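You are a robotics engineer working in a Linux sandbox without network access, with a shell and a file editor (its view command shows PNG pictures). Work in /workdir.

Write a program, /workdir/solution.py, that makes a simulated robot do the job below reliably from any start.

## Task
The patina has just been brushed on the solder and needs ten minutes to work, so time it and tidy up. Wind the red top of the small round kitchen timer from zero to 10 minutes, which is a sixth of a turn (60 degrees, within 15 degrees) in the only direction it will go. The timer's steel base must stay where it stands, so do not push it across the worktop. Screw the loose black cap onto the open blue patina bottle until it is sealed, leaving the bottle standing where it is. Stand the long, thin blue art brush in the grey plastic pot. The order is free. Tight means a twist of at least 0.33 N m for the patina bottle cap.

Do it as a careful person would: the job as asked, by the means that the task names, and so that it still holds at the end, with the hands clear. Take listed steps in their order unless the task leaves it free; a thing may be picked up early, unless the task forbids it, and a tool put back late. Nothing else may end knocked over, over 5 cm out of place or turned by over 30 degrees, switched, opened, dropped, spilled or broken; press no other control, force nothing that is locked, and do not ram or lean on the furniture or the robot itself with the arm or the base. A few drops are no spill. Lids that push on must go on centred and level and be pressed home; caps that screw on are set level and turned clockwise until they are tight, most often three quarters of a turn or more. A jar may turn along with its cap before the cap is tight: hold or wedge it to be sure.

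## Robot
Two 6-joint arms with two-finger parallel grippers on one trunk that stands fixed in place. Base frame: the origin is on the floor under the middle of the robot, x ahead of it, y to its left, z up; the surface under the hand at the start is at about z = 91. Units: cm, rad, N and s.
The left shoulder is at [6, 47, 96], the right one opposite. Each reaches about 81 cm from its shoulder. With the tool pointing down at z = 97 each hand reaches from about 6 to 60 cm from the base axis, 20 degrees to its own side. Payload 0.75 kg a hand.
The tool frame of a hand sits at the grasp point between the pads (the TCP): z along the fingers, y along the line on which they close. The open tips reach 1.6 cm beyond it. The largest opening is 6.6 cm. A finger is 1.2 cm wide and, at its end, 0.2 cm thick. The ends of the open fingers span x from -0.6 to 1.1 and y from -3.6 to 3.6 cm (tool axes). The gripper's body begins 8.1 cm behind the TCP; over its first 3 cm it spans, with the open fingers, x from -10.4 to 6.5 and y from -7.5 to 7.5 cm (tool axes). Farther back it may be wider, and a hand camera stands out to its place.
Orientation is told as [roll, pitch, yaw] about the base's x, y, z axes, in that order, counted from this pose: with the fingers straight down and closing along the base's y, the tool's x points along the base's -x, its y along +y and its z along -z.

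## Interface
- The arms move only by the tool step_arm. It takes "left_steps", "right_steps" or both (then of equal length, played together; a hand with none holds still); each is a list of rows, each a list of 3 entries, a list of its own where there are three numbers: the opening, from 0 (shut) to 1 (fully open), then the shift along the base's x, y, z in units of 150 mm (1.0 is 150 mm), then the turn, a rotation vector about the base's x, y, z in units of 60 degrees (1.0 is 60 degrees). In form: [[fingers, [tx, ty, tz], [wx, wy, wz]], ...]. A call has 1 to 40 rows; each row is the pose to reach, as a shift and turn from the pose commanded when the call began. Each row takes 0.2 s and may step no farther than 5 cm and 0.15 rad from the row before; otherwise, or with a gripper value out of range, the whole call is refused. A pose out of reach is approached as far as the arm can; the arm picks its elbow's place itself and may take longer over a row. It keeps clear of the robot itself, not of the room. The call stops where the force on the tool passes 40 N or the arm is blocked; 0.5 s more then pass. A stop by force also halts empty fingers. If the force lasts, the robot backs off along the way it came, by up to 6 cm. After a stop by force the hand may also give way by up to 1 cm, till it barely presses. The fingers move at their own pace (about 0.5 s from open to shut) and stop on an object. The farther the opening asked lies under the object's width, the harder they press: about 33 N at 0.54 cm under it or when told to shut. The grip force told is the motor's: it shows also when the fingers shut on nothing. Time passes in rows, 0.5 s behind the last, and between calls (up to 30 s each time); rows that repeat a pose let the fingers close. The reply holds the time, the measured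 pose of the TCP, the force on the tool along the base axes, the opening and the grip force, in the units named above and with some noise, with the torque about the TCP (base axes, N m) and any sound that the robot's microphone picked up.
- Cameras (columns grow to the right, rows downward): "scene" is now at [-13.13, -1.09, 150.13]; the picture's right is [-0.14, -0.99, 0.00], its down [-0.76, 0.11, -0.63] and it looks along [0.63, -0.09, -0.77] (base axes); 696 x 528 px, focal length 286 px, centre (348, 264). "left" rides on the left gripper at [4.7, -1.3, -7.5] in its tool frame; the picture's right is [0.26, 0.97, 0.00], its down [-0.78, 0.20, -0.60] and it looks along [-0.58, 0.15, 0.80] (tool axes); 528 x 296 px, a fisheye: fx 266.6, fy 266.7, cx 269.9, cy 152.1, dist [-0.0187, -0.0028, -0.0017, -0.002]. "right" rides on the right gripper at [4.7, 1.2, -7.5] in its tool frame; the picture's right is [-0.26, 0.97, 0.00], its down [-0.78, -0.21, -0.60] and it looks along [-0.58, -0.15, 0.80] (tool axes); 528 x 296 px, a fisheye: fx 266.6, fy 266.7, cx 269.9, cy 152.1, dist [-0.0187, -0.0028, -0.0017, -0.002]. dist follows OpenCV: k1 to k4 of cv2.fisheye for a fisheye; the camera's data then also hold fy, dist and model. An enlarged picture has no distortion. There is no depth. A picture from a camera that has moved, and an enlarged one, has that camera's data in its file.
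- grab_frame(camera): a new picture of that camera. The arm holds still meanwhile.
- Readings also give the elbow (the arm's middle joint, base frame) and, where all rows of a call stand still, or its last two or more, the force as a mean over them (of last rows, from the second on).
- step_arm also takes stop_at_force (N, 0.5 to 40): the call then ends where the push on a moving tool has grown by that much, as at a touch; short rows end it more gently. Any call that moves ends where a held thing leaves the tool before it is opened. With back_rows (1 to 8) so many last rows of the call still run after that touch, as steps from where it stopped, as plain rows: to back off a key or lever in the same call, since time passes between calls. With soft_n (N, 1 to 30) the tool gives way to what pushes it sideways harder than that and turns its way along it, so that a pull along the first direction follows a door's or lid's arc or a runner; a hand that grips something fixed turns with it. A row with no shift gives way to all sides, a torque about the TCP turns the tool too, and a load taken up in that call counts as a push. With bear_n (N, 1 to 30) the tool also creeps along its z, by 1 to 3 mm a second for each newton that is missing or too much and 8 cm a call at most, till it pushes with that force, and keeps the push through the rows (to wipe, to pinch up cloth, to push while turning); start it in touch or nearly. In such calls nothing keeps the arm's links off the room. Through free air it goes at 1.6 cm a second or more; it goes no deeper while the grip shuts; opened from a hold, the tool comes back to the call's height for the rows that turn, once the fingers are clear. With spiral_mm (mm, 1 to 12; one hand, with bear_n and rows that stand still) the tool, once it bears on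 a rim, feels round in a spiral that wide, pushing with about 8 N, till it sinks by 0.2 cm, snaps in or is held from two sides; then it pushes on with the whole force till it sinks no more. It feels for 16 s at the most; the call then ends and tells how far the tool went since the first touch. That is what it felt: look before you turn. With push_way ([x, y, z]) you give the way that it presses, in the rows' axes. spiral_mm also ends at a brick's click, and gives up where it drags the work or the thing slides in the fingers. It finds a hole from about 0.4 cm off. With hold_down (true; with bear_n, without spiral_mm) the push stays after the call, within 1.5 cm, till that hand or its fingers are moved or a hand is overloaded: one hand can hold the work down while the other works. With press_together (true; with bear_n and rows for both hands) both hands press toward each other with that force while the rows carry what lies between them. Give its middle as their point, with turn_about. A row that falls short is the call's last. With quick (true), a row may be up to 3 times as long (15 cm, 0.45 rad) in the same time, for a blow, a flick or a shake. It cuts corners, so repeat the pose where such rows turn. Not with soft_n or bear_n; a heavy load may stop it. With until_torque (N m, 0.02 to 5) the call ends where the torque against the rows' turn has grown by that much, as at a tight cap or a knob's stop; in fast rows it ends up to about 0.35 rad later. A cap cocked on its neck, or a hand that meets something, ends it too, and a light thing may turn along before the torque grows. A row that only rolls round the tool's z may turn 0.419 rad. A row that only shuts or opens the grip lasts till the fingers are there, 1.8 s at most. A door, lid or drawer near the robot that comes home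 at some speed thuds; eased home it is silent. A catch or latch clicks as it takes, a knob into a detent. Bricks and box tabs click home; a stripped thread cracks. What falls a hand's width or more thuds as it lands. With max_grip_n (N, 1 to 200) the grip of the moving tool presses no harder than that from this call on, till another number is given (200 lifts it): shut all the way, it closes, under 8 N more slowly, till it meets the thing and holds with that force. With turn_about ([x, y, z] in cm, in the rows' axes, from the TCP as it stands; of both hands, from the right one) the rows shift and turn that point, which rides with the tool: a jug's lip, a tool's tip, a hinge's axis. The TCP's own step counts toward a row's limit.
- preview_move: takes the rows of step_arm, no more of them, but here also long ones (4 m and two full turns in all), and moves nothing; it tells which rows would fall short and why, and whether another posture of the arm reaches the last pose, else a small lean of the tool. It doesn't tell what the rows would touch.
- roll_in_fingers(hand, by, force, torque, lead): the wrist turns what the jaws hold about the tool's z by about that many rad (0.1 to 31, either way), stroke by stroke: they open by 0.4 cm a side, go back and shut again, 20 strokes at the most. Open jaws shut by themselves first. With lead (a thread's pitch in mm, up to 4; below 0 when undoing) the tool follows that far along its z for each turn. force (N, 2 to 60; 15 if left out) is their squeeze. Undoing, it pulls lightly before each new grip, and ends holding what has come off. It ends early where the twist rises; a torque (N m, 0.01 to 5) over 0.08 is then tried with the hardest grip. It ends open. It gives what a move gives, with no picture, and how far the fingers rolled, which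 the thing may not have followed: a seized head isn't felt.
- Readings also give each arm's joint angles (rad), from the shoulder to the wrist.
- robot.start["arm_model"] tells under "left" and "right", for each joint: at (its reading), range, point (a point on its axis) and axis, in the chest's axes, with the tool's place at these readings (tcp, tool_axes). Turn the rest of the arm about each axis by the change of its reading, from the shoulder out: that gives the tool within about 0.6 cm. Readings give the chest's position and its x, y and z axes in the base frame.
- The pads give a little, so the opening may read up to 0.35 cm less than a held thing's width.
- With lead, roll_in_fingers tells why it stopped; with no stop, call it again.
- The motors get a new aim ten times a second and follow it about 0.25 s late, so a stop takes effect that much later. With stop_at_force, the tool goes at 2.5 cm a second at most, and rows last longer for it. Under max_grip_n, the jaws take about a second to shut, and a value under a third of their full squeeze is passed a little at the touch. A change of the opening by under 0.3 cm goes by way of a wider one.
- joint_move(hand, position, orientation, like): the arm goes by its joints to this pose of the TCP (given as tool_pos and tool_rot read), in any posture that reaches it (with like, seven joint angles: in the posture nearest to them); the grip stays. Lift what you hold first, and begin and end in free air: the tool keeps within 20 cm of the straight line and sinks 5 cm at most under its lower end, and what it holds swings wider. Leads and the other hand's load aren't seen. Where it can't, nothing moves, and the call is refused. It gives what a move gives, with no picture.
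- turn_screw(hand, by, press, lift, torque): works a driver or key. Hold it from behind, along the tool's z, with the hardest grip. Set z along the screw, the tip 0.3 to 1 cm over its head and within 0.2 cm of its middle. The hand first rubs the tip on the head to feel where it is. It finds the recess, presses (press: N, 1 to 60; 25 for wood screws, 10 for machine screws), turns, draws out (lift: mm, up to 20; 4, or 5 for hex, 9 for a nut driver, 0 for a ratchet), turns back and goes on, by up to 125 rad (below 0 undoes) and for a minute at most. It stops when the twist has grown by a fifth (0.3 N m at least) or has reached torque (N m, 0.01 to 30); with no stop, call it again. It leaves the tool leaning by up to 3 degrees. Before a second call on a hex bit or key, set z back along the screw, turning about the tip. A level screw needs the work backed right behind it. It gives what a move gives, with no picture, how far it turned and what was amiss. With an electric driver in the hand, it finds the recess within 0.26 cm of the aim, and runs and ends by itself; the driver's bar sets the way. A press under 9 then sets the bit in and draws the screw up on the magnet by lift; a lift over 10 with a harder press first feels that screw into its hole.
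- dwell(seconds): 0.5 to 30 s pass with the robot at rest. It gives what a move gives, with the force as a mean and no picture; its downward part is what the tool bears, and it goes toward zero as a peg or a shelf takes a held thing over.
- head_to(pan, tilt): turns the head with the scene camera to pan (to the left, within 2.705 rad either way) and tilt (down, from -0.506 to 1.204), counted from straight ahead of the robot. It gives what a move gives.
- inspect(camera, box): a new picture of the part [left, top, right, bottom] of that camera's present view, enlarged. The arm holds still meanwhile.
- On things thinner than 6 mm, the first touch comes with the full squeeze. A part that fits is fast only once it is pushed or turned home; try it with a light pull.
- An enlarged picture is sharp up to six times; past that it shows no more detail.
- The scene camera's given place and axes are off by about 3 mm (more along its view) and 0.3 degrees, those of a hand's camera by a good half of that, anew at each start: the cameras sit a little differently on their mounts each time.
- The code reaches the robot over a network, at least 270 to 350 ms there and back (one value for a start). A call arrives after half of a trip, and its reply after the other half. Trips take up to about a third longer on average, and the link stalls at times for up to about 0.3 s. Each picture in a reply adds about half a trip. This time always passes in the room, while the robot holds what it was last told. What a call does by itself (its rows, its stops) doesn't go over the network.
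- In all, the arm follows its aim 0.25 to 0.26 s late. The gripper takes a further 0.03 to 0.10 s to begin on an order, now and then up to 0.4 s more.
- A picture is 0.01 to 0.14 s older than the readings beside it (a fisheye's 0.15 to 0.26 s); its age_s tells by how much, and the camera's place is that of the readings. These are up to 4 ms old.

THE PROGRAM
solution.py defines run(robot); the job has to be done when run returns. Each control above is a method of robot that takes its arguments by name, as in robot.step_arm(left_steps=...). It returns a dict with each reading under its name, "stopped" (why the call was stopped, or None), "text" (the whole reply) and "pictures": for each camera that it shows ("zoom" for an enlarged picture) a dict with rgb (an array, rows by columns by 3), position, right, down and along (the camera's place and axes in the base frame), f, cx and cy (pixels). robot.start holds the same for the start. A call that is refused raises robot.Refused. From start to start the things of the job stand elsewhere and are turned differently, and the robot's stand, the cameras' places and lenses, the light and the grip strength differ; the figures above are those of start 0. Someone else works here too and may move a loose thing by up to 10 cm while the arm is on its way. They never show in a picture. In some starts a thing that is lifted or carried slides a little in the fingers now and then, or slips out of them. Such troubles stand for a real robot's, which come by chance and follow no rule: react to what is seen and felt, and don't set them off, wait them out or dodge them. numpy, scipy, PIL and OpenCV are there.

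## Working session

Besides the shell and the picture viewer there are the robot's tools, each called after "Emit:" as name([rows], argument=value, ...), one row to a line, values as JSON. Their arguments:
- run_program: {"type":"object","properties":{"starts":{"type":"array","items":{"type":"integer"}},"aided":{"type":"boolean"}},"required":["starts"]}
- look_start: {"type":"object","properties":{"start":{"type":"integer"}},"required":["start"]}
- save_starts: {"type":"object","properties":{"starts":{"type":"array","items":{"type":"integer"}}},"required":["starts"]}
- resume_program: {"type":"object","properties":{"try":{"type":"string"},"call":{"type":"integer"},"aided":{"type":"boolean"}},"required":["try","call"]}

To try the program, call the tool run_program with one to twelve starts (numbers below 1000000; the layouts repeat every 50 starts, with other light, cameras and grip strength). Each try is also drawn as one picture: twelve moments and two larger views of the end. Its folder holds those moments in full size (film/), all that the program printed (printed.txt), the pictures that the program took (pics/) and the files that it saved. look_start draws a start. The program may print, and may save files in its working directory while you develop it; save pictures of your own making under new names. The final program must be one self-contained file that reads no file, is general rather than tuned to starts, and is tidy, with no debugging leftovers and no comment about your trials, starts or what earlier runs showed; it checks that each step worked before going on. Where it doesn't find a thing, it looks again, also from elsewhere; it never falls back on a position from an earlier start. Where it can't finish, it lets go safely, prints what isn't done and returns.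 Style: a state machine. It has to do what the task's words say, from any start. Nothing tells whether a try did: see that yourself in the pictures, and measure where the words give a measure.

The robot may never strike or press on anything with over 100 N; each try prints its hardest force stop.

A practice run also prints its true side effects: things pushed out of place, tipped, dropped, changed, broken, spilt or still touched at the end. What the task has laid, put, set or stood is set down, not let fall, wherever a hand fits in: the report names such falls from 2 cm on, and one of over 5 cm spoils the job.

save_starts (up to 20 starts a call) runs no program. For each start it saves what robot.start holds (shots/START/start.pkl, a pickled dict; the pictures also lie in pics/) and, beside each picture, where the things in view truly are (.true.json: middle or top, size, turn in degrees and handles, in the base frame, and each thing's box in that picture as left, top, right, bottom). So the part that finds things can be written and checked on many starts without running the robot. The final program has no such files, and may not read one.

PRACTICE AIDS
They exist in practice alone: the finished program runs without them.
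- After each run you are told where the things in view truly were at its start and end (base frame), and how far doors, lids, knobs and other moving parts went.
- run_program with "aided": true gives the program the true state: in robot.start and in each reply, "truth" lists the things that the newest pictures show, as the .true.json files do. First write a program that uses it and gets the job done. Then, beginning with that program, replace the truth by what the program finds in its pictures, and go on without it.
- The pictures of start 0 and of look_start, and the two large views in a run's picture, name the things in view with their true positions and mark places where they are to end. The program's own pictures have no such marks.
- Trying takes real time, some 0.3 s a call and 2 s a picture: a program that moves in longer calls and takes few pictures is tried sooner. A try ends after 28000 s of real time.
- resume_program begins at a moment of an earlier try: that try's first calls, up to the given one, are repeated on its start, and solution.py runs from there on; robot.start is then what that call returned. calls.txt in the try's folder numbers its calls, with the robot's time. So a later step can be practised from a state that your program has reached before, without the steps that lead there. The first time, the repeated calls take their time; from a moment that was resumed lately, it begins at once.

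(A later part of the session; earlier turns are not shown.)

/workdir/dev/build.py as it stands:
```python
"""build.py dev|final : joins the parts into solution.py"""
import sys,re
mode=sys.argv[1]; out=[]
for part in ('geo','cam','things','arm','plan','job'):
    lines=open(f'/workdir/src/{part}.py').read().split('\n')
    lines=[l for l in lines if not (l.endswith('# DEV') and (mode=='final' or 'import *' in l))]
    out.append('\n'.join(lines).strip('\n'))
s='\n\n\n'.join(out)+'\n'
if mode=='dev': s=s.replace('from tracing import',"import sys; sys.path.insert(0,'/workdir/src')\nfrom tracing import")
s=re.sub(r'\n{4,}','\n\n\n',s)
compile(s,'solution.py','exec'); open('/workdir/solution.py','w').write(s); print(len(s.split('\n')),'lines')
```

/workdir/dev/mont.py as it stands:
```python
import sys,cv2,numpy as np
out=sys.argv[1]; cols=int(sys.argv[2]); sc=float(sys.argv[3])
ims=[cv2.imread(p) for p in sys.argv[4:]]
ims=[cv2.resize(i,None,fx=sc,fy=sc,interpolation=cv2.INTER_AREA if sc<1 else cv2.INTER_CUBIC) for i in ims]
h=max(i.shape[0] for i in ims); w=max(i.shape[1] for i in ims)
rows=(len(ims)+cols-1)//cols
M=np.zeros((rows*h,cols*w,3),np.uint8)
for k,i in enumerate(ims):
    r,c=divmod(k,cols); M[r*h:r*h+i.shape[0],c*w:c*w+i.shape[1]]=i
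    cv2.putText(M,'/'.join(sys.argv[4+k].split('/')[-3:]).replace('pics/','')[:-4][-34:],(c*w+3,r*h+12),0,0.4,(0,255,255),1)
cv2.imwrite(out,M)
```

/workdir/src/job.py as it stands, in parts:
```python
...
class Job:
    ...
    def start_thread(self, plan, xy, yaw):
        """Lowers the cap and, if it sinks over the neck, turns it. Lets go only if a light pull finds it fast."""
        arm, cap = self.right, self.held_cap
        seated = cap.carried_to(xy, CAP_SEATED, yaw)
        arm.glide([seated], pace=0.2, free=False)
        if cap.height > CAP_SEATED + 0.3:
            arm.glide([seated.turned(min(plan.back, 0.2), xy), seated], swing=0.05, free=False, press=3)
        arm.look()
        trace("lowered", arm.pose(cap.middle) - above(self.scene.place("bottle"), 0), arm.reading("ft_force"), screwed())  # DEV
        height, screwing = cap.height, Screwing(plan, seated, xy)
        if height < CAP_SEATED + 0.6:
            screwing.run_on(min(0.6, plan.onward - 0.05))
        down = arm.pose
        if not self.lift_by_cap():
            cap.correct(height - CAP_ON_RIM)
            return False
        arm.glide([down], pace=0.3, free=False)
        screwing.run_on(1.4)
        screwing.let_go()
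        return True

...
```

View /workdir/runs/042_start427/film.png

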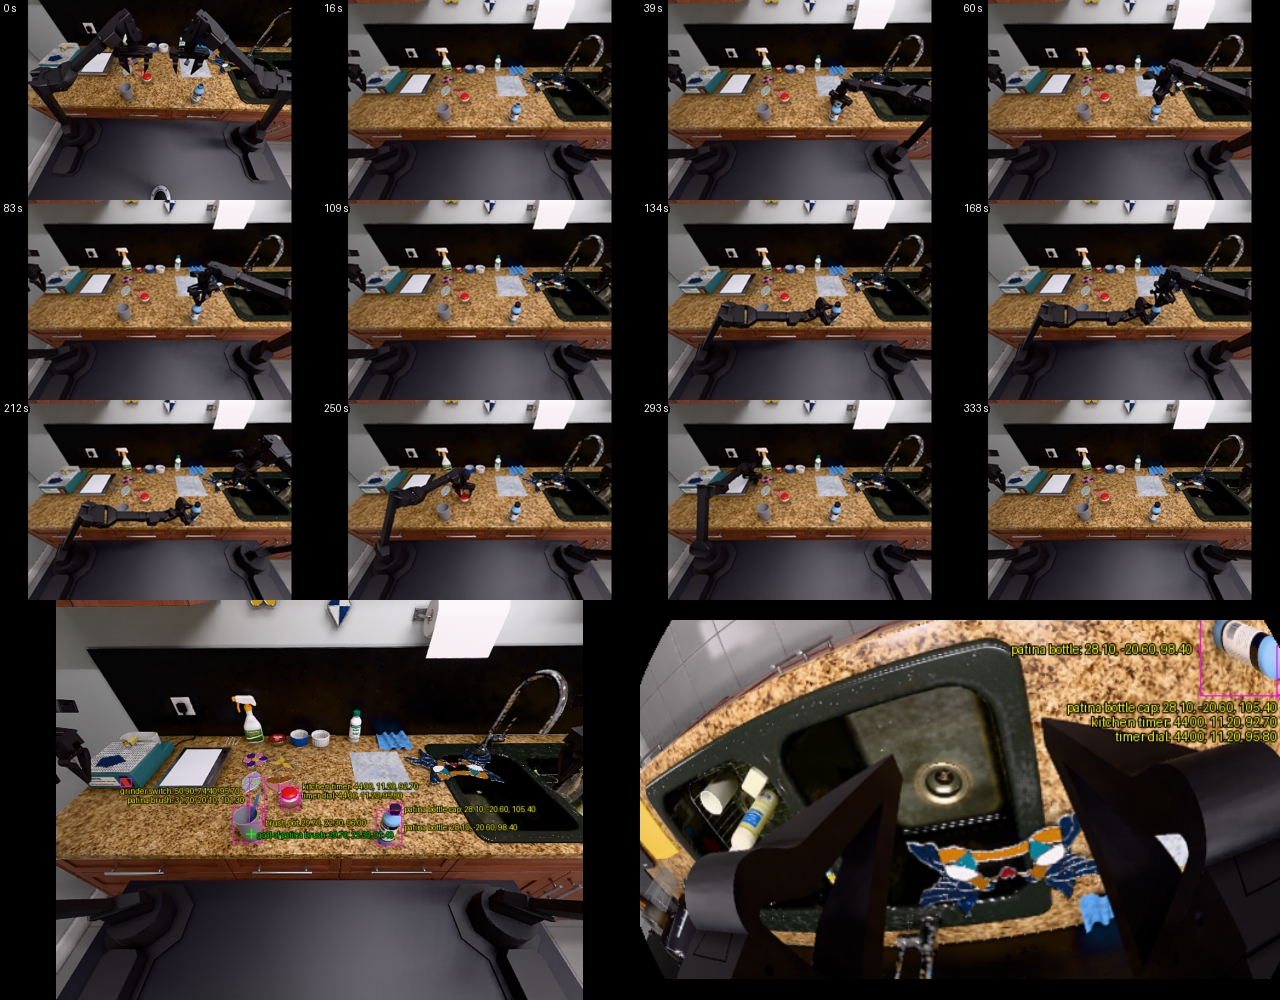

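```bash
cd /workdir && cat src/tracing.py; cat runs/042_start427/printed.txt; ls runs/042_start427/pics | grep -v json | tr '\n' ' ' | cut -c1-2500
```

```text
import numpy as np, os, pickle, re
np.set_printoptions(precision=2,suppress=True,linewidth=250,legacy='1.25')
STATE={'n':0,'t':0,'f':None,'truth':None,'last':{}}
def fmt(x):
    if isinstance(x,(float,np.floating)): return '%.2f'%x
    if isinstance(x,np.ndarray) and x.ndim==0: return '%.2f'%x
    if isinstance(x,np.ndarray): return '['+' '.join(('%.2f'%v).rstrip('0').rstrip('.') if x.dtype.kind=='f' else str(v) for v in x.ravel())+']'
    if isinstance(x,(list,tuple)): return '('+' '.join(fmt(v) for v in x)+')'
    if isinstance(x,dict): return '{'+' '.join(k+':'+fmt(v) for k,v in x.items())+'}'
    return str(x)
def trace(*a):
    if 'runs' not in os.getcwd(): return
    if STATE['f'] is None: STATE['f']=open('trace.txt','w',buffering=1)
    print('%d %.0f'%(STATE['n'],STATE['t']),*[fmt(x) for x in a],file=STATE['f'])
KNOWN=('t:','left_','right_','chest','head pan','left joints','right joints','taken','stops so far')
def trace_call(rig,name,args,reply):
    STATE['n']+=1; STATE['t']=reply.get('t',STATE['t'])
    if 'truth' in reply:
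        STATE['truth']=reply['truth']
        for t in reply['truth']:
            if 'centre' in t and t['name']!='cotton bud':
                old=STATE['last'].get(t['name']); STATE['last'][t['name']]=t
                if old and np.linalg.norm(np.subtract(old['centre'],t['centre']))>0.8 and min(np.linalg.norm(np.subtract(rig.readings[h+'_tool_pos'],t['centre'])) for h in('left','right'))>9:
                    trace('MOVED',t['name'],np.array(old['centre']),np.array(t['centre']),old.get('yaw'),t.get('yaw'),t.get('tilt'))
    extra=[l for l in reply['text'].split('\n') if not l.startswith(KNOWN) and 'times; it has' not in l]
    if extra or reply.get('stopped'): trace('  !',name,extra or reply.get('stopped'))
def truth(*names):
    out=[]
    for t in STATE['truth'] or []:
        if t['name'] in names and 'centre' in t: out.append((t['name'].split()[-1],np.array(t['centre']+[t.get('yaw',t.get('now')),t.get('tilt') or 0],float)))
    return out
def screwed():
    T={t['name']:t for t in STATE['truth'] or []}
    if 'patina bottle' in T and 'patina bottle cap' in T:
        b,c=T['patina bottle'],T['patina bottle cap']
        d=np.subtract(c['centre'],b['centre'])
        if d[2]>8 or 'rel0' not in STATE: STATE['rel0']=b['yaw']-c['yaw']
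        return 'rel',int((b['yaw']-c['yaw']-STATE['rel0'])%360),d+(0,0,7.4),'b',np.array(b['centre']+[b['yaw'],b['tilt']],float)
def trace_follow(arm,path,sense,press,hold,stopped):
    if 'runs' not in os.getcwd(): return
    trace('   glide',arm.hand,np.round((arm.joints-path[-1])*1000).astype(int),sense.astype(int),arm.pose.p-arm.pose_at(path[-1]).p,'F',arm.reading('ft_force'))
    with open('follow.pkl','ab') as f:
        pickle.dump(dict(hand=arm.hand,path=np.array(path),sense=sense,press=press,hold=hold,stopped=stopped,q=arm.joints,aim=(arm.aim.p,arm.aim.R),F=arm.reading('ft_force'),M=arm.reading('moment'),fr=arm.friction.copy(),w=arm.width,op=arm.opening),f)

def brush_error(b):
    for t in STATE['truth'] or []:
        if t['name']=='patina brush':
            y,e=np.radians(t['yaw']),np.radians(t.get('tilt') or 0)
            u=max([np.array([s*np.cos(y)*np.cos(e),s*np.sin(y)*np.cos(e),np.sin(e)]) for s in (1,-1)],key=lambda u:u@b.axis)
            return 'tip err',b.tip-(np.array(t['centre'])-11.25*u),'mid err',b.at(11.25)-t['centre'],t['tilt']
The cap is tight at 0.61 N m
000_left.png 000_right.png 000_scene.png 001_left.png 002_right.png 010_scene.png 011_zoom.png 012_zoom.png 013_zoom.png 014_zoom.png 015_zoom.png 016_zoom.png 017_zoom.png 018_zoom.png 019_zoom.png 021_zoom.png 022_zoom.png 023_zoom.png 025_right.png 026_zoom.png 030_right.png 031_scene.png 032_zoom.png 033_zoom.png 035_right.png 038_right.png 046_right.png 047_zoom.png 051_right.png 052_scene.png 054_right.png 055_zoom.png 056_zoom.png 059_right.png 060_zoom.png 061_zoom.png 069_right.png 075_right.png 077_right.png 095_zoom.png 097_left.png 100_left.png 102_left.png 103_scene.png 104_zoom.png 105_zoom.png 106_zoom.png 108_left.png 109_zoom.png 117_zoom.png 120_right.png 121_scene.png 123_right.png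 126_right.png 176_scene.png 177_zoom.png 178_zoom.png 179_zoom.png 180_zoom.png 181_zoom.png 182_zoom.png 183_zoom.png 184_zoom.png 185_zoom.png 186_zoom.png 188_left.png 189_scene.png 191_left.png 195_left.png 207_zoom.png 208_scene.png 209_zoom.png 210_zoom.png 211_zoom.png 212_zoom.png 213_zoom.png 214_zoom.png 215_zoom.png 216_zoom.png 217_zoom.png 220_left.png 221_scene.png 223_left.png 225_left.png 239_left.png 240_scene.png 242_left.png 243_zoom.png 244_zoom.png 254_scene.png 255_zoom.png 256_zoom.png 257_zoom.png 258_zoom.png 259_zoom.png 260_zoom.png 261_zoom.png 262_zoom.png 263_zoom.png 
```

```bash
cd /workdir && P=runs/042_start427/pics; python3 dev/mont.py /tmp/m.png 4 0.45 $P/018_zoom.png $P/019_zoom.png $P/095_zoom.png $P/109_zoom.png $P/117_zoom.png $P/184_zoom.png $P/185_zoom.png $P/263_zoom.png
# bottle yaw through the screwing in aided traces
for f in runs/0[23]*/trace.txt; do python3 - "$f" <<'E'
import sys,re
f=sys.argv[1]; st=None; out=[]; last=None; first=None
for l in open(f):
    if ' STATE ' in l: 
        if last is not None and st in('SEAT_CAP','TIGHTEN_CAP','FETCH_BOTTLE'): out.append((st[:5],int((last-first+180)%360-180)))
        st=l.split()[-1]
    m=re.search(r" b \[([^\]]+)\]",l)
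    if m:
        last=float(m.group(1).split()[3])
        if first is None: first=last
if out: print(f.split('/')[1],out)
E
done | tail -70
```

```text
020_start0 [('SEAT_', -5), ('FETCH', -5), ('TIGHT', -7)]
020_start13 [('SEAT_', -12), ('TIGHT', -34)]
020_start5 [('SEAT_', -25)]
025_start13 [('SEAT_', 0), ('SEAT_', 0), ('SEAT_', 0), ('SEAT_', -8), ('TIGHT', -8)]
025_start22 [('SEAT_', 0), ('SEAT_', 0), ('SEAT_', -19), ('TIGHT', -19)]
025_start34 [('SEAT_', -9), ('FETCH', -9), ('TIGHT', -10)]
025_start5 [('SEAT_', 0), ('SEAT_', 0)]
025_start7 [('SEAT_', -18), ('TIGHT', -20)]
026_start12 [('SEAT_', 20), ('FETCH', 20), ('TIGHT', -1)]
026_start15 [('SEAT_', -18), ('TIGHT', -23)]
026_start26 [('SEAT_', -2), ('FETCH', -2), ('TIGHT', -1)]
026_start3 [('SEAT_', 12), ('FETCH', 12), ('TIGHT', 16)]
026_start34 [('SEAT_', 6), ('SEAT_', 6), ('SEAT_', 6), ('SEAT_', 6), ('SEAT_', 6)]
026_start5 [('SEAT_', -19), ('TIGHT', -18)]
027_start12 [('SEAT_', -36), ('FETCH', -36), ('TIGHT', -37)]
027_start17 [('SEAT_', -27), ('TIGHT', -27)]
027_start2 [('SEAT_', -9), ('TIGHT', -9)]
027_start20 [('SEAT_', -8)]
027_start23 [('SEAT_', -19), ('TIGHT', -23)]
027_start3 [('SEAT_', -7), ('TIGHT', -8)]
027_start30 [('SEAT_', -11), ('FETCH', -11), ('TIGHT', -11)]
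027_start34 [('SEAT_', -35), ('FETCH', -35), ('TIGHT', -40)]
027_start35 [('SEAT_', -9)]
027_start8 [('SEAT_', -9), ('TIGHT', -10)]
028_start10 [('SEAT_', -8), ('TIGHT', -8)]
028_start11 [('SEAT_', -8), ('TIGHT', -12)]
028_start14 [('SEAT_', -3), ('TIGHT', -4)]
028_start16 [('SEAT_', -6), ('TIGHT', -7)]
028_start4 [('SEAT_', 0), ('FETCH', 0), ('TIGHT', 0)]
028_start6 [('SEAT_', -3), ('TIGHT', -5)]
028_start70 [('SEAT_', -3), ('FETCH', -3), ('TIGHT', -6)]
028_start84 [('SEAT_', 3), ('FETCH', 3), ('TIGHT', 2)]
028_start85 [('SEAT_', -40), ('SEAT_', -40), ('SEAT_', -40), ('SEAT_', -43), ('FETCH', -43), ('FETCH', -43)]
028_start9 [('SEAT_', -2), ('TIGHT', -2)]
029_start118 [('SEAT_', -4), ('TIGHT', -5)]
029_start119 [('SEAT_', -1), ('TIGHT', -2)]
029_start121 [('SEAT_', -5), ('TIGHT', -5)]
029_start124 [('SEAT_', -7), ('TIGHT', -13)]
029_start125 [('SEAT_', -1), ('TIGHT', -2)]
029_start127 [('SEAT_', -3), ('TIGHT', -8)]
029_start128 [('SEAT_', -1), ('TIGHT', -1)]
029_start129 [('SEAT_', -6), ('TIGHT', -6)]
029_start14 [('SEAT_', 2), ('TIGHT', 1)]
029_start85 [('SEAT_', -6), ('FETCH', -6), ('TIGHT', -14)]
030_start26 [('SEAT_', -2)]
030_start34 [('SEAT_', -16)]
030_start4 [('SEAT_', -3)]
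031_start31 [('SEAT_', -4), ('TIGHT', -12)]
031_start32 [('SEAT_', -8), ('TIGHT', -10)]
031_start33 [('SEAT_', -4), ('TIGHT', -5)]
031_start36 [('SEAT_', -2), ('TIGHT', -12)]
031_start37 [('SEAT_', -4), ('TIGHT', -8)]
031_start38 [('SEAT_', -10), ('TIGHT', -12)]
031_start39 [('SEAT_', -11), ('TIGHT', -12)]
033_start212 [('SEAT_', 0), ('FETCH', 0), ('TIGHT', 1)]
033_start225 [('SEAT_', -4), ('TIGHT', -4)]
034_start251 [('SEAT_', -5), ('TIGHT', -6)]
034_start252 [('SEAT_', -8), ('TIGHT', -8)]
034_start256 [('SEAT_', -1), ('SEAT_', -2), ('SEAT_', -3), ('SEAT_', -2), ('SEAT_', -4)]
036_start313 [('SEAT_', -7), ('TIGHT', -7)]
036_start320 [('SEAT_', -2), ('FETCH', -2), ('TIGHT', -8)]
```

View /tmp/m.png

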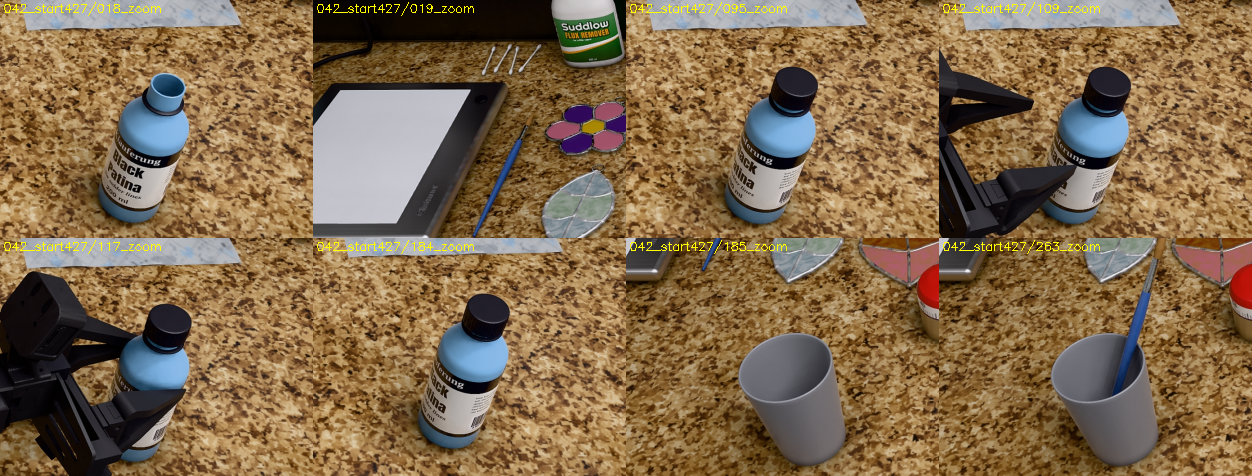

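```bash
cd /workdir && P=runs/042_start427/pics; python3 dev/mont.py /tmp/m.png 2 1.1 $P/059_right.png $P/069_right.png $P/075_right.png $P/077_right.png
for f in runs/030_start34 runs/031_start39 runs/031_start38 runs/028_start85; do echo $f; awk '/STATE SEAT_CAP/{p=1} /STATE HOLD|STATE LET/{p=0} p' $f/trace.txt | grep -E " (screw|lowered|lifted) " | head -12 | cut -c1-170; done
```

```text
runs/030_start34
45 60 lowered [0.05 -0.02 14.56] [0.8 1.6 -1.7] (rel 0 [-0.1 0.1 14.8] b [31.5 -38.7 98.4 54 0])
47 65 screw 0.25 0.25 twist 0.06 0.06 [-0.13 -0.08 -0.03] (rel 8 [0 0.2 14.6] b [31.2 -38.9 98.5 48 2])
48 67 screw 0.50 0.50 twist 0.10 0.11 [-0.09 -0.05 -0.03] (rel 20 [0 0.2 14.6] b [31.2 -38.9 98.5 46 2])
49 68 screw 0.60 0.60 twist 0.09 0.10 [-0.08 -0.03 -0.03] (rel 25 [0.1 0.3 14.6] b [31.2 -38.9 98.5 45 2])
52 72 lifted 1.00 (rel 25 [0.1 0.2 14.6] b [31.2 -38.9 99.5 45 2])
55 79 screw 0.85 0.85 twist 0.08 0.08 [-0.01 -0.01 0] (rel 36 [0.1 0.2 14.6] b [31.2 -38.8 98.5 42 2])
56 81 screw 1.10 1.10 twist 0.06 0.06 [-0 -0.06 -0.03] (rel 48 [0.1 0.2 14.5] b [31.2 -38.8 98.5 39 2])
57 82 screw 1.35 1.35 twist 0.08 0.08 [0.02 -0.03 -0.03] (rel 61 [0.2 0.2 14.5] b [31.2 -38.8 98.5 38 2])
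runs/031_start39
46 61 lowered [0.01 -0.1 14.78] [12.2 16.2 15.2] (rel 0 [0 0 14.7] b [34.3 -11.6 98.4 -26 0])
48 66 screw 0.25 0.25 twist 0.06 0.06 [0.02 -0.14 -0.01] (rel 13 [0 0.1 14.6] b [34.3 -11.7 98.4 -27 0])
49 68 screw 0.50 0.50 twist 0.01 0.01 [0.02 -0.12 -0.01] (rel 26 [0 0.1 14.6] b [34.3 -11.7 98.4 -28 0])
50 69 screw 0.60 0.60 twist 0.04 0.04 [0.02 -0.1 -0.04] (rel 32 [0 0 14.6] b [34.3 -11.6 98.4 -28 0])
53 72 lifted 1.00 (rel 32 [0 0.1 14.6] b [34.3 -11.7 99.4 -28 1])
56 80 screw 0.85 0.85 twist 0.09 0.09 [-0.12 -0.02 -0.01] (rel 42 [0 0.1 14.6] b [34.2 -11.6 98.4 -32 0])
57 82 screw 1.10 1.10 twist 0.07 0.07 [-0.14 0 0.01] (rel 55 [0 0.1 14.6] b [34.2 -11.6 98.4 -34 0])
58 84 screw 1.35 1.35 twist 0.04 0.04 [-0.16 0.06 -0] (rel 66 [0.1 0 14.6] b [34.1 -11.5 98.4 -37 0])
runs/031_start38
49 67 lowered [0.13 0.08 14.75] [-1.9 -0.7 -2.7] (rel 0 [0 0 14.7] b [34.9 -17.8 98.4 29 0])
51 71 screw 0.25 0.25 twist 0.09 0.09 [0.08 0 -0.01] (rel 14 [0 0 14.6] b [34.8 -17.8 98.4 29 1])
52 73 screw 0.50 0.50 twist 0.07 0.06 [-0.02 -0.14 -0.01] (rel 22 [-0.1 0 14.6] b [34.8 -18 98.4 23 1])
53 74 screw 0.60 0.60 twist 0.06 0.07 [0.07 -0.13 -0.02] (rel 27 [0 0 14.6] b [34.8 -18 98.4 22 0])
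56 78 lifted 1.00 (rel 27 [0 0 14.6] b [34.8 -18 99.1 23 0])
59 84 screw 0.85 0.85 twist 0.06 0.08 [0.14 -0.19 -0.03] (rel 40 [0 0 14.6] b [34.9 -18 98.4 21 0])
60 86 screw 1.10 1.10 twist -0.03 -0.05 [0.11 -0.21 -0.02] (rel 54 [-0.1 0 14.6] b [34.9 -18 98.4 20 0])
61 88 screw 1.35 1.35 twist 0.13 0.15 [0.11 -0.18 -0.02] (rel 66 [0 0.1 14.6] b [34.8 -18 98.4 19 0])
runs/028_start85
47 68 lowered [-0.17 -0.01 15.09] [-3 -1.9 1.3] (rel 0 [-0.4 -0.2 15.6] b [45.1 -24.3 98.4 47 0])
49 72 screw 0.25 0.25 twist 0.09 0.09 [-0.05 0.04 0.01] (rel 0 [-0.5 -0.1 15.5] b [45.2 -24.3 98.4 38 0])
50 74 screw 0.50 0.50 twist 0.02 0.02 [-0.06 -0 0.02] (rel 0 [-0.6 0 15.5] b [45.3 -24.4 98.4 29 0])
51 76 screw 0.75 0.75 twist 0.09 0.09 [-0.06 -0.04 0.03] (rel 0 [-0.5 0.1 15.5] b [45.3 -24.5 98.4 21 0])
52 78 screw 1.00 1.00 twist 0.07 0.07 [0.03 0.01 0.04] (rel 0 [-0.5 0.3 15.5] b [45.4 -24.6 98.4 14 0])
53 80 screw 1.25 1.25 twist 0.11 0.11 [0.03 0.03 0.05] (rel 0 [-0.6 0.6 15.5] b [45.5 -24.8 98.4 9 0])
54 82 screw 1.40 1.40 twist 0.07 0.07 [-0.02 0.04 0.06] (rel 0 [-0.6 0.7 15.5] b [45.5 -24.9 98.4 5 0])
105 155 lowered [-0.11 0.02 15.51] [-9.1 -3.9 -1.5] (rel 0 [-0.3 0 15.6] b [45.5 -24.9 98.4 5 0])
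108 159 lifted 0.15 (rel 0 [-0.2 0.1 16.7] b [45.5 -24.9 98.4 5 0])
115 171 lowered [-0.1 -0.01 15.49] [4.6 1.5 11.1] (rel 0 [-0.2 0 15.6] b [45.5 -24.9 98.4 5 0])
118 176 lifted 0.15 (rel 0 [-0.2 0 16.8] b [45.5 -24.9 98.4 5 0])
127 191 lowered [-0.05 0.01 15.54] [5.1 3 11.7] (rel 0 [-0.1 0 15.6] b [45.5 -24.9 98.4 5 0])
```

View /tmp/m.png

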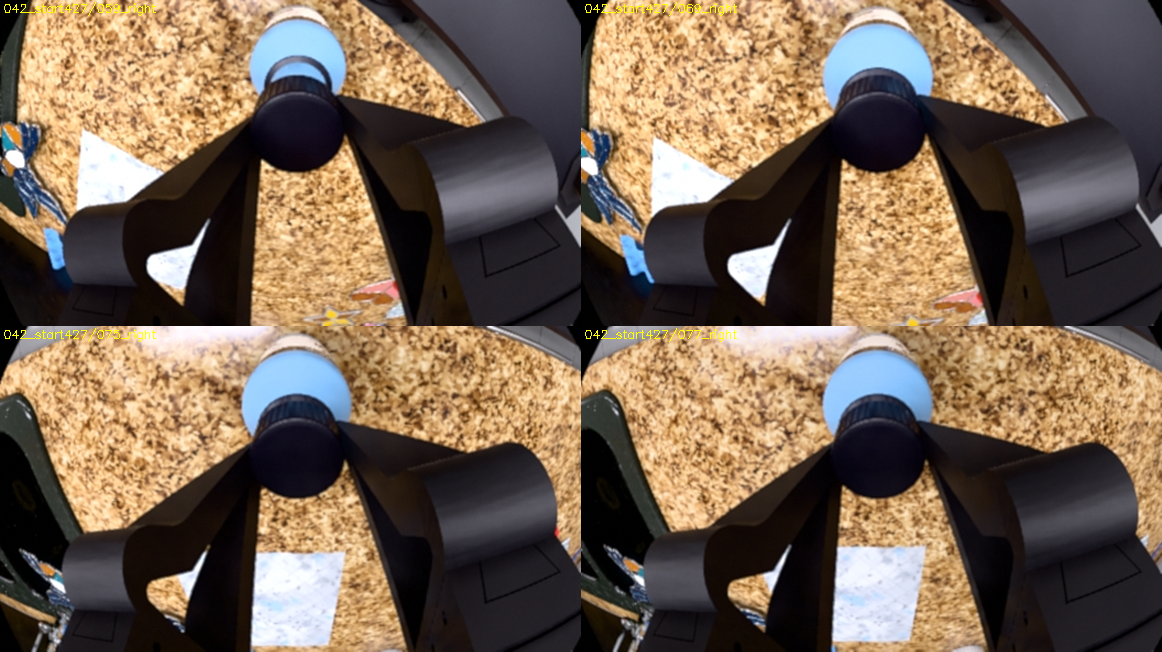

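```bash
cd /workdir && sed -i 's/screwing.run_on(1.4)/screwing.run_on(1.0)/' src/job.py && python3 dev/build.py final && sed -n 60,345p solution.py
```

```text
1834 lines


def rot_y(a):
    c, s = np.cos(a), np.sin(a)
    return np.array([[c, 0, s], [0, 1, 0], [-s, 0, c]])


def rot_z(a):
    c, s = np.cos(a), np.sin(a)
    return np.array([[c, -s, 0], [s, c, 0], [0, 0, 1]])


def tool_axes(yaw, tilt=0.0):
    """Fingers closing level, leaning from straight down by tilt toward the heading yaw."""
    return rot_z(yaw) @ rot_y(-tilt) @ DOWN


class Pose:
    """A rigid transform: position p and axes R."""

    def __init__(self, p, R):
        self.p, self.R = np.array(p, float), np.array(R, float)

    def __matmul__(self, other):
        return Pose(self.p + self.R @ other.p, self.R @ other.R)

    def __call__(self, points):
        return np.asarray(points, float) @ self.R.T + self.p

    def inv(self):
        return Pose(-self.R.T @ self.p, self.R.T)

    def shifted(self, vector):
        return Pose(self.p + vector, self.R)

    def turned(self, angle, xy):
        """This pose turned about the upright through xy."""
        return Pose(above(xy, 0) + rot_z(angle) @ (self.p - above(xy, 0)), rot_z(angle) @ self.R)

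    def toward(self, other, share):
        return Pose(self.p + share * (other.p - self.p),
                    turn(share * rotvec(other.R @ self.R.T)) @ self.R)

    def gap(self, other):
        return np.linalg.norm(other.p - self.p), np.linalg.norm(rotvec(other.R @ self.R.T))


CAMERA_MOUNT = {"left": Pose([4.71, -1.245, -7.6], turn([-0.5436, -0.4184, 1.2640])),
                "right": Pose([4.71, 1.245, -7.6], turn([-0.4480, -0.5821, 1.7592]))}
FLANGE = rot_y(-np.pi / 2) @ DOWN


def shoulder(hand):
    return np.array([6.0, 47.0 * SIDE[hand], 96.0])


def bearing(hand, point):
    """Heading from the hand's shoulder to a point."""
    origin = shoulder(hand)
    return np.arctan2(point[1] - origin[1], point[0] - origin[0])


def arm_points(hand, q):
    """Elbow, wrist and tool pose at the joint angles q."""
    s = -SIDE[hand]
    waist = rot_z(s * q[0])
    elbow = shoulder(hand) + UPPER_ARM * (waist @ rot_y(q[1] - UPPER_ARM_ELEVATION))[:, 0]
    forearm = waist @ rot_y(q[1] + q[2] - np.pi / 2)
    wrist = elbow + FOREARM * forearm[:, 0]
    axes = forearm @ rot_x(s * q[3]) @ rot_y(q[4]) @ rot_x(s * q[5]) @ FLANGE
    return elbow, wrist, Pose(wrist + HAND_LENGTH * axes[:, 2], axes)


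def postures(hand, pose):
    """The two sets of joint angles (wrist flipped or not) for a pose; none if it is too far."""
    s = -SIDE[hand]
    w = pose.p - HAND_LENGTH * pose.R[:, 2] - shoulder(hand)
    reach = np.linalg.norm(w)
    if not 5.0 < reach < UPPER_ARM + FOREARM:
        return []
    azimuth = np.arctan2(w[1], w[0])
    elevation = np.arcsin(w[2] / reach)
    at_shoulder = np.arccos((UPPER_ARM ** 2 + reach ** 2 - FOREARM ** 2) / (2 * UPPER_ARM * reach))
    at_wrist = np.arccos((FOREARM ** 2 + reach ** 2 - UPPER_ARM ** 2) / (2 * FOREARM * reach))
    q1 = UPPER_ARM_ELEVATION - elevation - at_shoulder
    q2 = np.pi / 2 - q1 - elevation + at_wrist
    m = (rot_z(azimuth) @ rot_y(at_wrist - elevation)).T @ pose.R @ FLANGE.T
    bend = np.arccos(np.clip(m[0, 0], -1, 1))
    roll, spin = np.arctan2(m[1, 0], -m[2, 0]), np.arctan2(m[0, 1], m[0, 2])
    return [np.array([s * azimuth, q1, q2, s * roll, bend, s * spin]),
            np.array([s * azimuth, q1, q2, s * wrap(roll + np.pi), -bend, s * wrap(spin + np.pi)])]


def joint_margin(q):
    return min(np.min(q - JOINT_LOW), np.min(JOINT_HIGH - q))


# ---------------------------------------------------------------- cameras


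class View:
    """A picture with the model of its camera (pinhole or fisheye)."""

    def __init__(self, picture):
        self.rgb = np.ascontiguousarray(picture["rgb"], dtype=np.uint8)
        axes = np.column_stack([picture["right"], picture["down"], picture["along"]])
        self.pose = self.told = Pose(picture["position"], turn(rotvec(axes)))
        self.focal = np.array([picture["f"], picture.get("fy", picture["f"])], float)
        self.centre = np.array([picture["cx"], picture["cy"]], float) - 0.5
        self.dist = picture["dist"] if picture.get("model") == "fisheye" else None
        self.size = np.array(self.rgb.shape[1::-1])
        self.hues = None

    def bend(self, theta):
        return theta * (1 + sum(k * theta ** (2 * i + 2) for i, k in enumerate(self.dist)))

    def project(self, points):
        local = (np.asarray(points, float) - self.pose.p) @ self.pose.R
        if self.dist is None:
            return local[..., :2] / np.maximum(local[..., 2:], 1e-3) * self.focal + self.centre
        radius = np.linalg.norm(local[..., :2], axis=-1, keepdims=True) + 1e-9
        theta = np.minimum(np.arctan2(radius, local[..., 2:]), 1.45)
        return local[..., :2] / radius * self.bend(theta) * self.focal + self.centre

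    def rays(self, pixels):
        """Unit directions, in the base frame, through the pixels."""
        flat = (np.asarray(pixels, float) - self.centre) / self.focal
        if self.dist is not None:
            radius = np.linalg.norm(flat, axis=-1, keepdims=True) + 1e-9
            table = np.linspace(0, 1.4, 1400)
            flat = flat / radius * np.tan(np.interp(radius, self.bend(table), table))
        local = np.concatenate([flat, np.ones_like(flat[..., :1])], axis=-1)
        return local / np.linalg.norm(local, axis=-1, keepdims=True) @ self.pose.R.T

    def on_plane(self, pixels, height=0.0):
        """Where the pixels' rays meet the level that lies this high over the worktop."""
        rays = self.rays(pixels)
        return self.pose.p + rays * (TABLE_Z + height - self.pose.p[2]) / np.minimum(rays[..., 2:], -1e-3)

    def shows(self, pixels, border=2):
        return np.all((pixels >= border) & (pixels < self.size - 1 - border), axis=-1)


def sample(image, pixels):
    pixels = np.asarray(pixels, np.float32)
    return cv2.remap(image, pixels[..., 0], pixels[..., 1], cv2.INTER_LINEAR,
                     borderMode=cv2.BORDER_REPLICATE)


def is_brown(rgb):
    r, g, b = np.moveaxis(rgb.astype(np.float32), -1, 0)
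    return (r > 1.35 * b) & (g > 0.58 * r) & (g < r) & (g > 1.15 * b) & (r > 50)


def speckle(gray):
    """The grain of a picture, free of its lighting."""
    gray = np.log(gray + 20.0)
    return cv2.GaussianBlur(gray, (0, 0), 0.9) - cv2.GaussianBlur(gray, (0, 0), 4.0)


class WorktopMap:
    """The worktop's speckle as the head sees it, from which a hand camera gets its true pose."""

    CELL = 0.1
    LOW = np.array([10.0, -65.0])
    SHAPE = (850, 1350)
    HALF_PATCH = 11

    def __init__(self):
        self.grain = np.zeros(self.SHAPE, np.float32)
        self.granite = np.zeros(self.SHAPE, np.float32)

    def points(self, cells):
        xy = self.LOW + np.asarray(cells, float) * self.CELL
        return np.concatenate([xy, np.full_like(xy[..., :1], TABLE_Z)], axis=-1)

    def flatten(self, view, low, high):
        """The view's grain laid out on the map's cells from low to high, and where it is valid."""
        cells = np.stack(np.mgrid[low[0]:high[0], low[1]:high[1]], axis=-1)
        pixels = view.project(self.points(cells))
        gray = cv2.cvtColor(view.rgb, cv2.COLOR_RGB2GRAY).astype(np.float32)
        flat = sample(cv2.GaussianBlur(gray, (0, 0), 0.6), pixels)
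        return speckle(flat), view.shows(pixels) & (cv2.blur(flat, (9, 9)) > 30)

    def add(self, view):
        grain, valid = self.flatten(view, (0, 0), self.SHAPE)
        valid = cv2.erode(valid.astype(np.uint8), np.ones((7, 7), np.uint8)) > 0
        self.grain[valid] = grain[valid]
        pixels = np.round(view.project(self.points(np.argwhere(valid)))).astype(int)
        self.granite[valid] = is_brown(cv2.blur(view.rgb, (9, 9)))[pixels[:, 1], pixels[:, 0]]

    def bare(self, points):
        """The share of the points under which the head saw the bare worktop."""
        cells = (np.asarray(points)[None, :, :2] - self.LOW) / self.CELL
        return float(np.mean(sample(self.granite, cells[..., ::-1])))

    def matches(self, view, search):
        """Pairs of a ray in the camera's own frame and the worktop point seen along it."""
        half, pad = self.HALF_PATCH, self.HALF_PATCH + search
        height = view.pose.p[2] - TABLE_Z
        span = min(14.0 + 1.0 * height, 42.0)
        middle = (view.pose.p[:2] - self.LOW) / self.CELL
        low = np.maximum(middle - span / self.CELL, search).astype(int)
        high = np.minimum(middle + span / self.CELL, np.array(self.SHAPE) - search - 1).astype(int)
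        if np.any(high - low < 4 * half):
            return np.zeros((0, 3)), np.zeros((0, 3))
        grain, valid = self.flatten(view, low, high)
        valid = cv2.erode(valid.astype(np.uint8), np.ones((2 * half + 1,) * 2, np.uint8), borderValue=0)
        stride = max(6, int(np.sqrt(valid.sum() / 350)))
        seen, true = [], []
        for i, j in np.argwhere(valid[::stride, ::stride]) * stride:
            row, column = low + (i, j)
            score = cv2.matchTemplate(self.grain[row - pad:row + pad + 1, column - pad:column + pad + 1],
                                      grain[i - half:i + half + 1, j - half:j + half + 1],
                                      cv2.TM_CCOEFF_NORMED)
            a, b = np.unravel_index(np.argmax(score), score.shape)
            if score[a, b] > 0.55 and 0 < a < 2 * search and 0 < b < 2 * search:
                seen.append((row, column))
                true.append((row + a - search + peak_offset(*score[a - 1:a + 2, b]),
                             column + b - search + peak_offset(*score[a, b - 1:b + 2])))
        if not seen:
            return np.zeros((0, 3)), np.zeros((0, 3))
        rays = view.pose.inv()(self.points(seen))
        return rays / np.linalg.norm(rays, axis=1, keepdims=True), self.points(true)

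    def locate(self, view):
        """Corrects the view's pose; tells whether enough of the worktop was recognised."""
        guess = view.pose
        height = guess.p[2] - TABLE_Z
        for search, tolerance in ((int(25 + 1.6 * height), 0.25), (6, 0.1)):
            rays, points = self.matches(view, search)
            agree = None
            if len(rays) >= 14:
                agree = cv2.findHomography(rays[:, :2] / rays[:, 2:], points[:, :2], cv2.RANSAC,
                                           tolerance, maxIters=5000)[1]
            if agree is None or agree.sum() < 14:
                view.pose = guess
                return False
            keep = agree.ravel() > 0
            view.pose, scatter = fit_camera(view.pose, rays[keep], points[keep])
        shift, angle = guess.gap(view.pose)
        if scatter > 0.004 or shift > 4.0 or angle > 0.25:
            view.pose = guess
            return False
        return True


def peak_offset(before, peak, after):
    return 0.5 * (after - before) / np.maximum(2 * peak - before - after, 1e-6)


def fit_camera(guess, rays, points):
    def posed(x):
        return Pose(guess.p + x[:3], turn(x[3:]) @ guess.R)

    def misfit(x):
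        local = posed(x).inv()(points)
        return (local / np.linalg.norm(local, axis=1, keepdims=True) - rays).ravel()

    fit = least_squares(misfit, np.zeros(6), loss="soft_l1", f_scale=0.001, x_scale=[1, 1, 1, .05, .05, .05])
    return posed(fit.x), float(np.sqrt(np.mean(fit.fun ** 2) * 3))


# ---------------------------------------------------------------- finding the things


def ramp(value, low, high):
    return np.clip((value - low) / (high - low), 0.0, 1.0)


def hues(view):
    """How much each pixel has of each thing's colour, after balancing on the worktop's brown."""
    if view.hues is None:
        pixels = view.rgb[::3, ::3].astype(np.float32)
        brown = is_brown(pixels)
        neutral = np.float32([180, 135, 80])
        gain = neutral / (np.median(pixels[brown], axis=0) + 1) if brown.sum() > 300 else np.float32(1)
        balanced = cv2.GaussianBlur(view.rgb.astype(np.float32) * gain, (0, 0), 0.6)
        r, g, b = np.log(balanced + 15).transpose(2, 0, 1)
        view.hues = {
            "red": np.maximum(ramp(r - g, 0.5, 1.1) * ramp(b - g, -0.9, -0.5), ramp(r - g, 0.85, 1.25)),
            "blue": ramp(b - r, 0.05, 0.45) * ramp(g - r, 0.0, 0.15) * ramp(b, 3.8, 4.3),
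            "grey": ramp(b - r, -0.6, -0.25) * ramp(b - r, 0.45, 0.25) * ramp(abs(r - g), 0.3, 0.18)
                    * ramp(g, 3.9, 4.3) * ramp(g, 5.55, 5.25),
            "black": ramp(np.maximum(balanced[..., 0], balanced[..., 2]), 135, 55),
            "shade": ramp(g, 5.5, 4.2),
```

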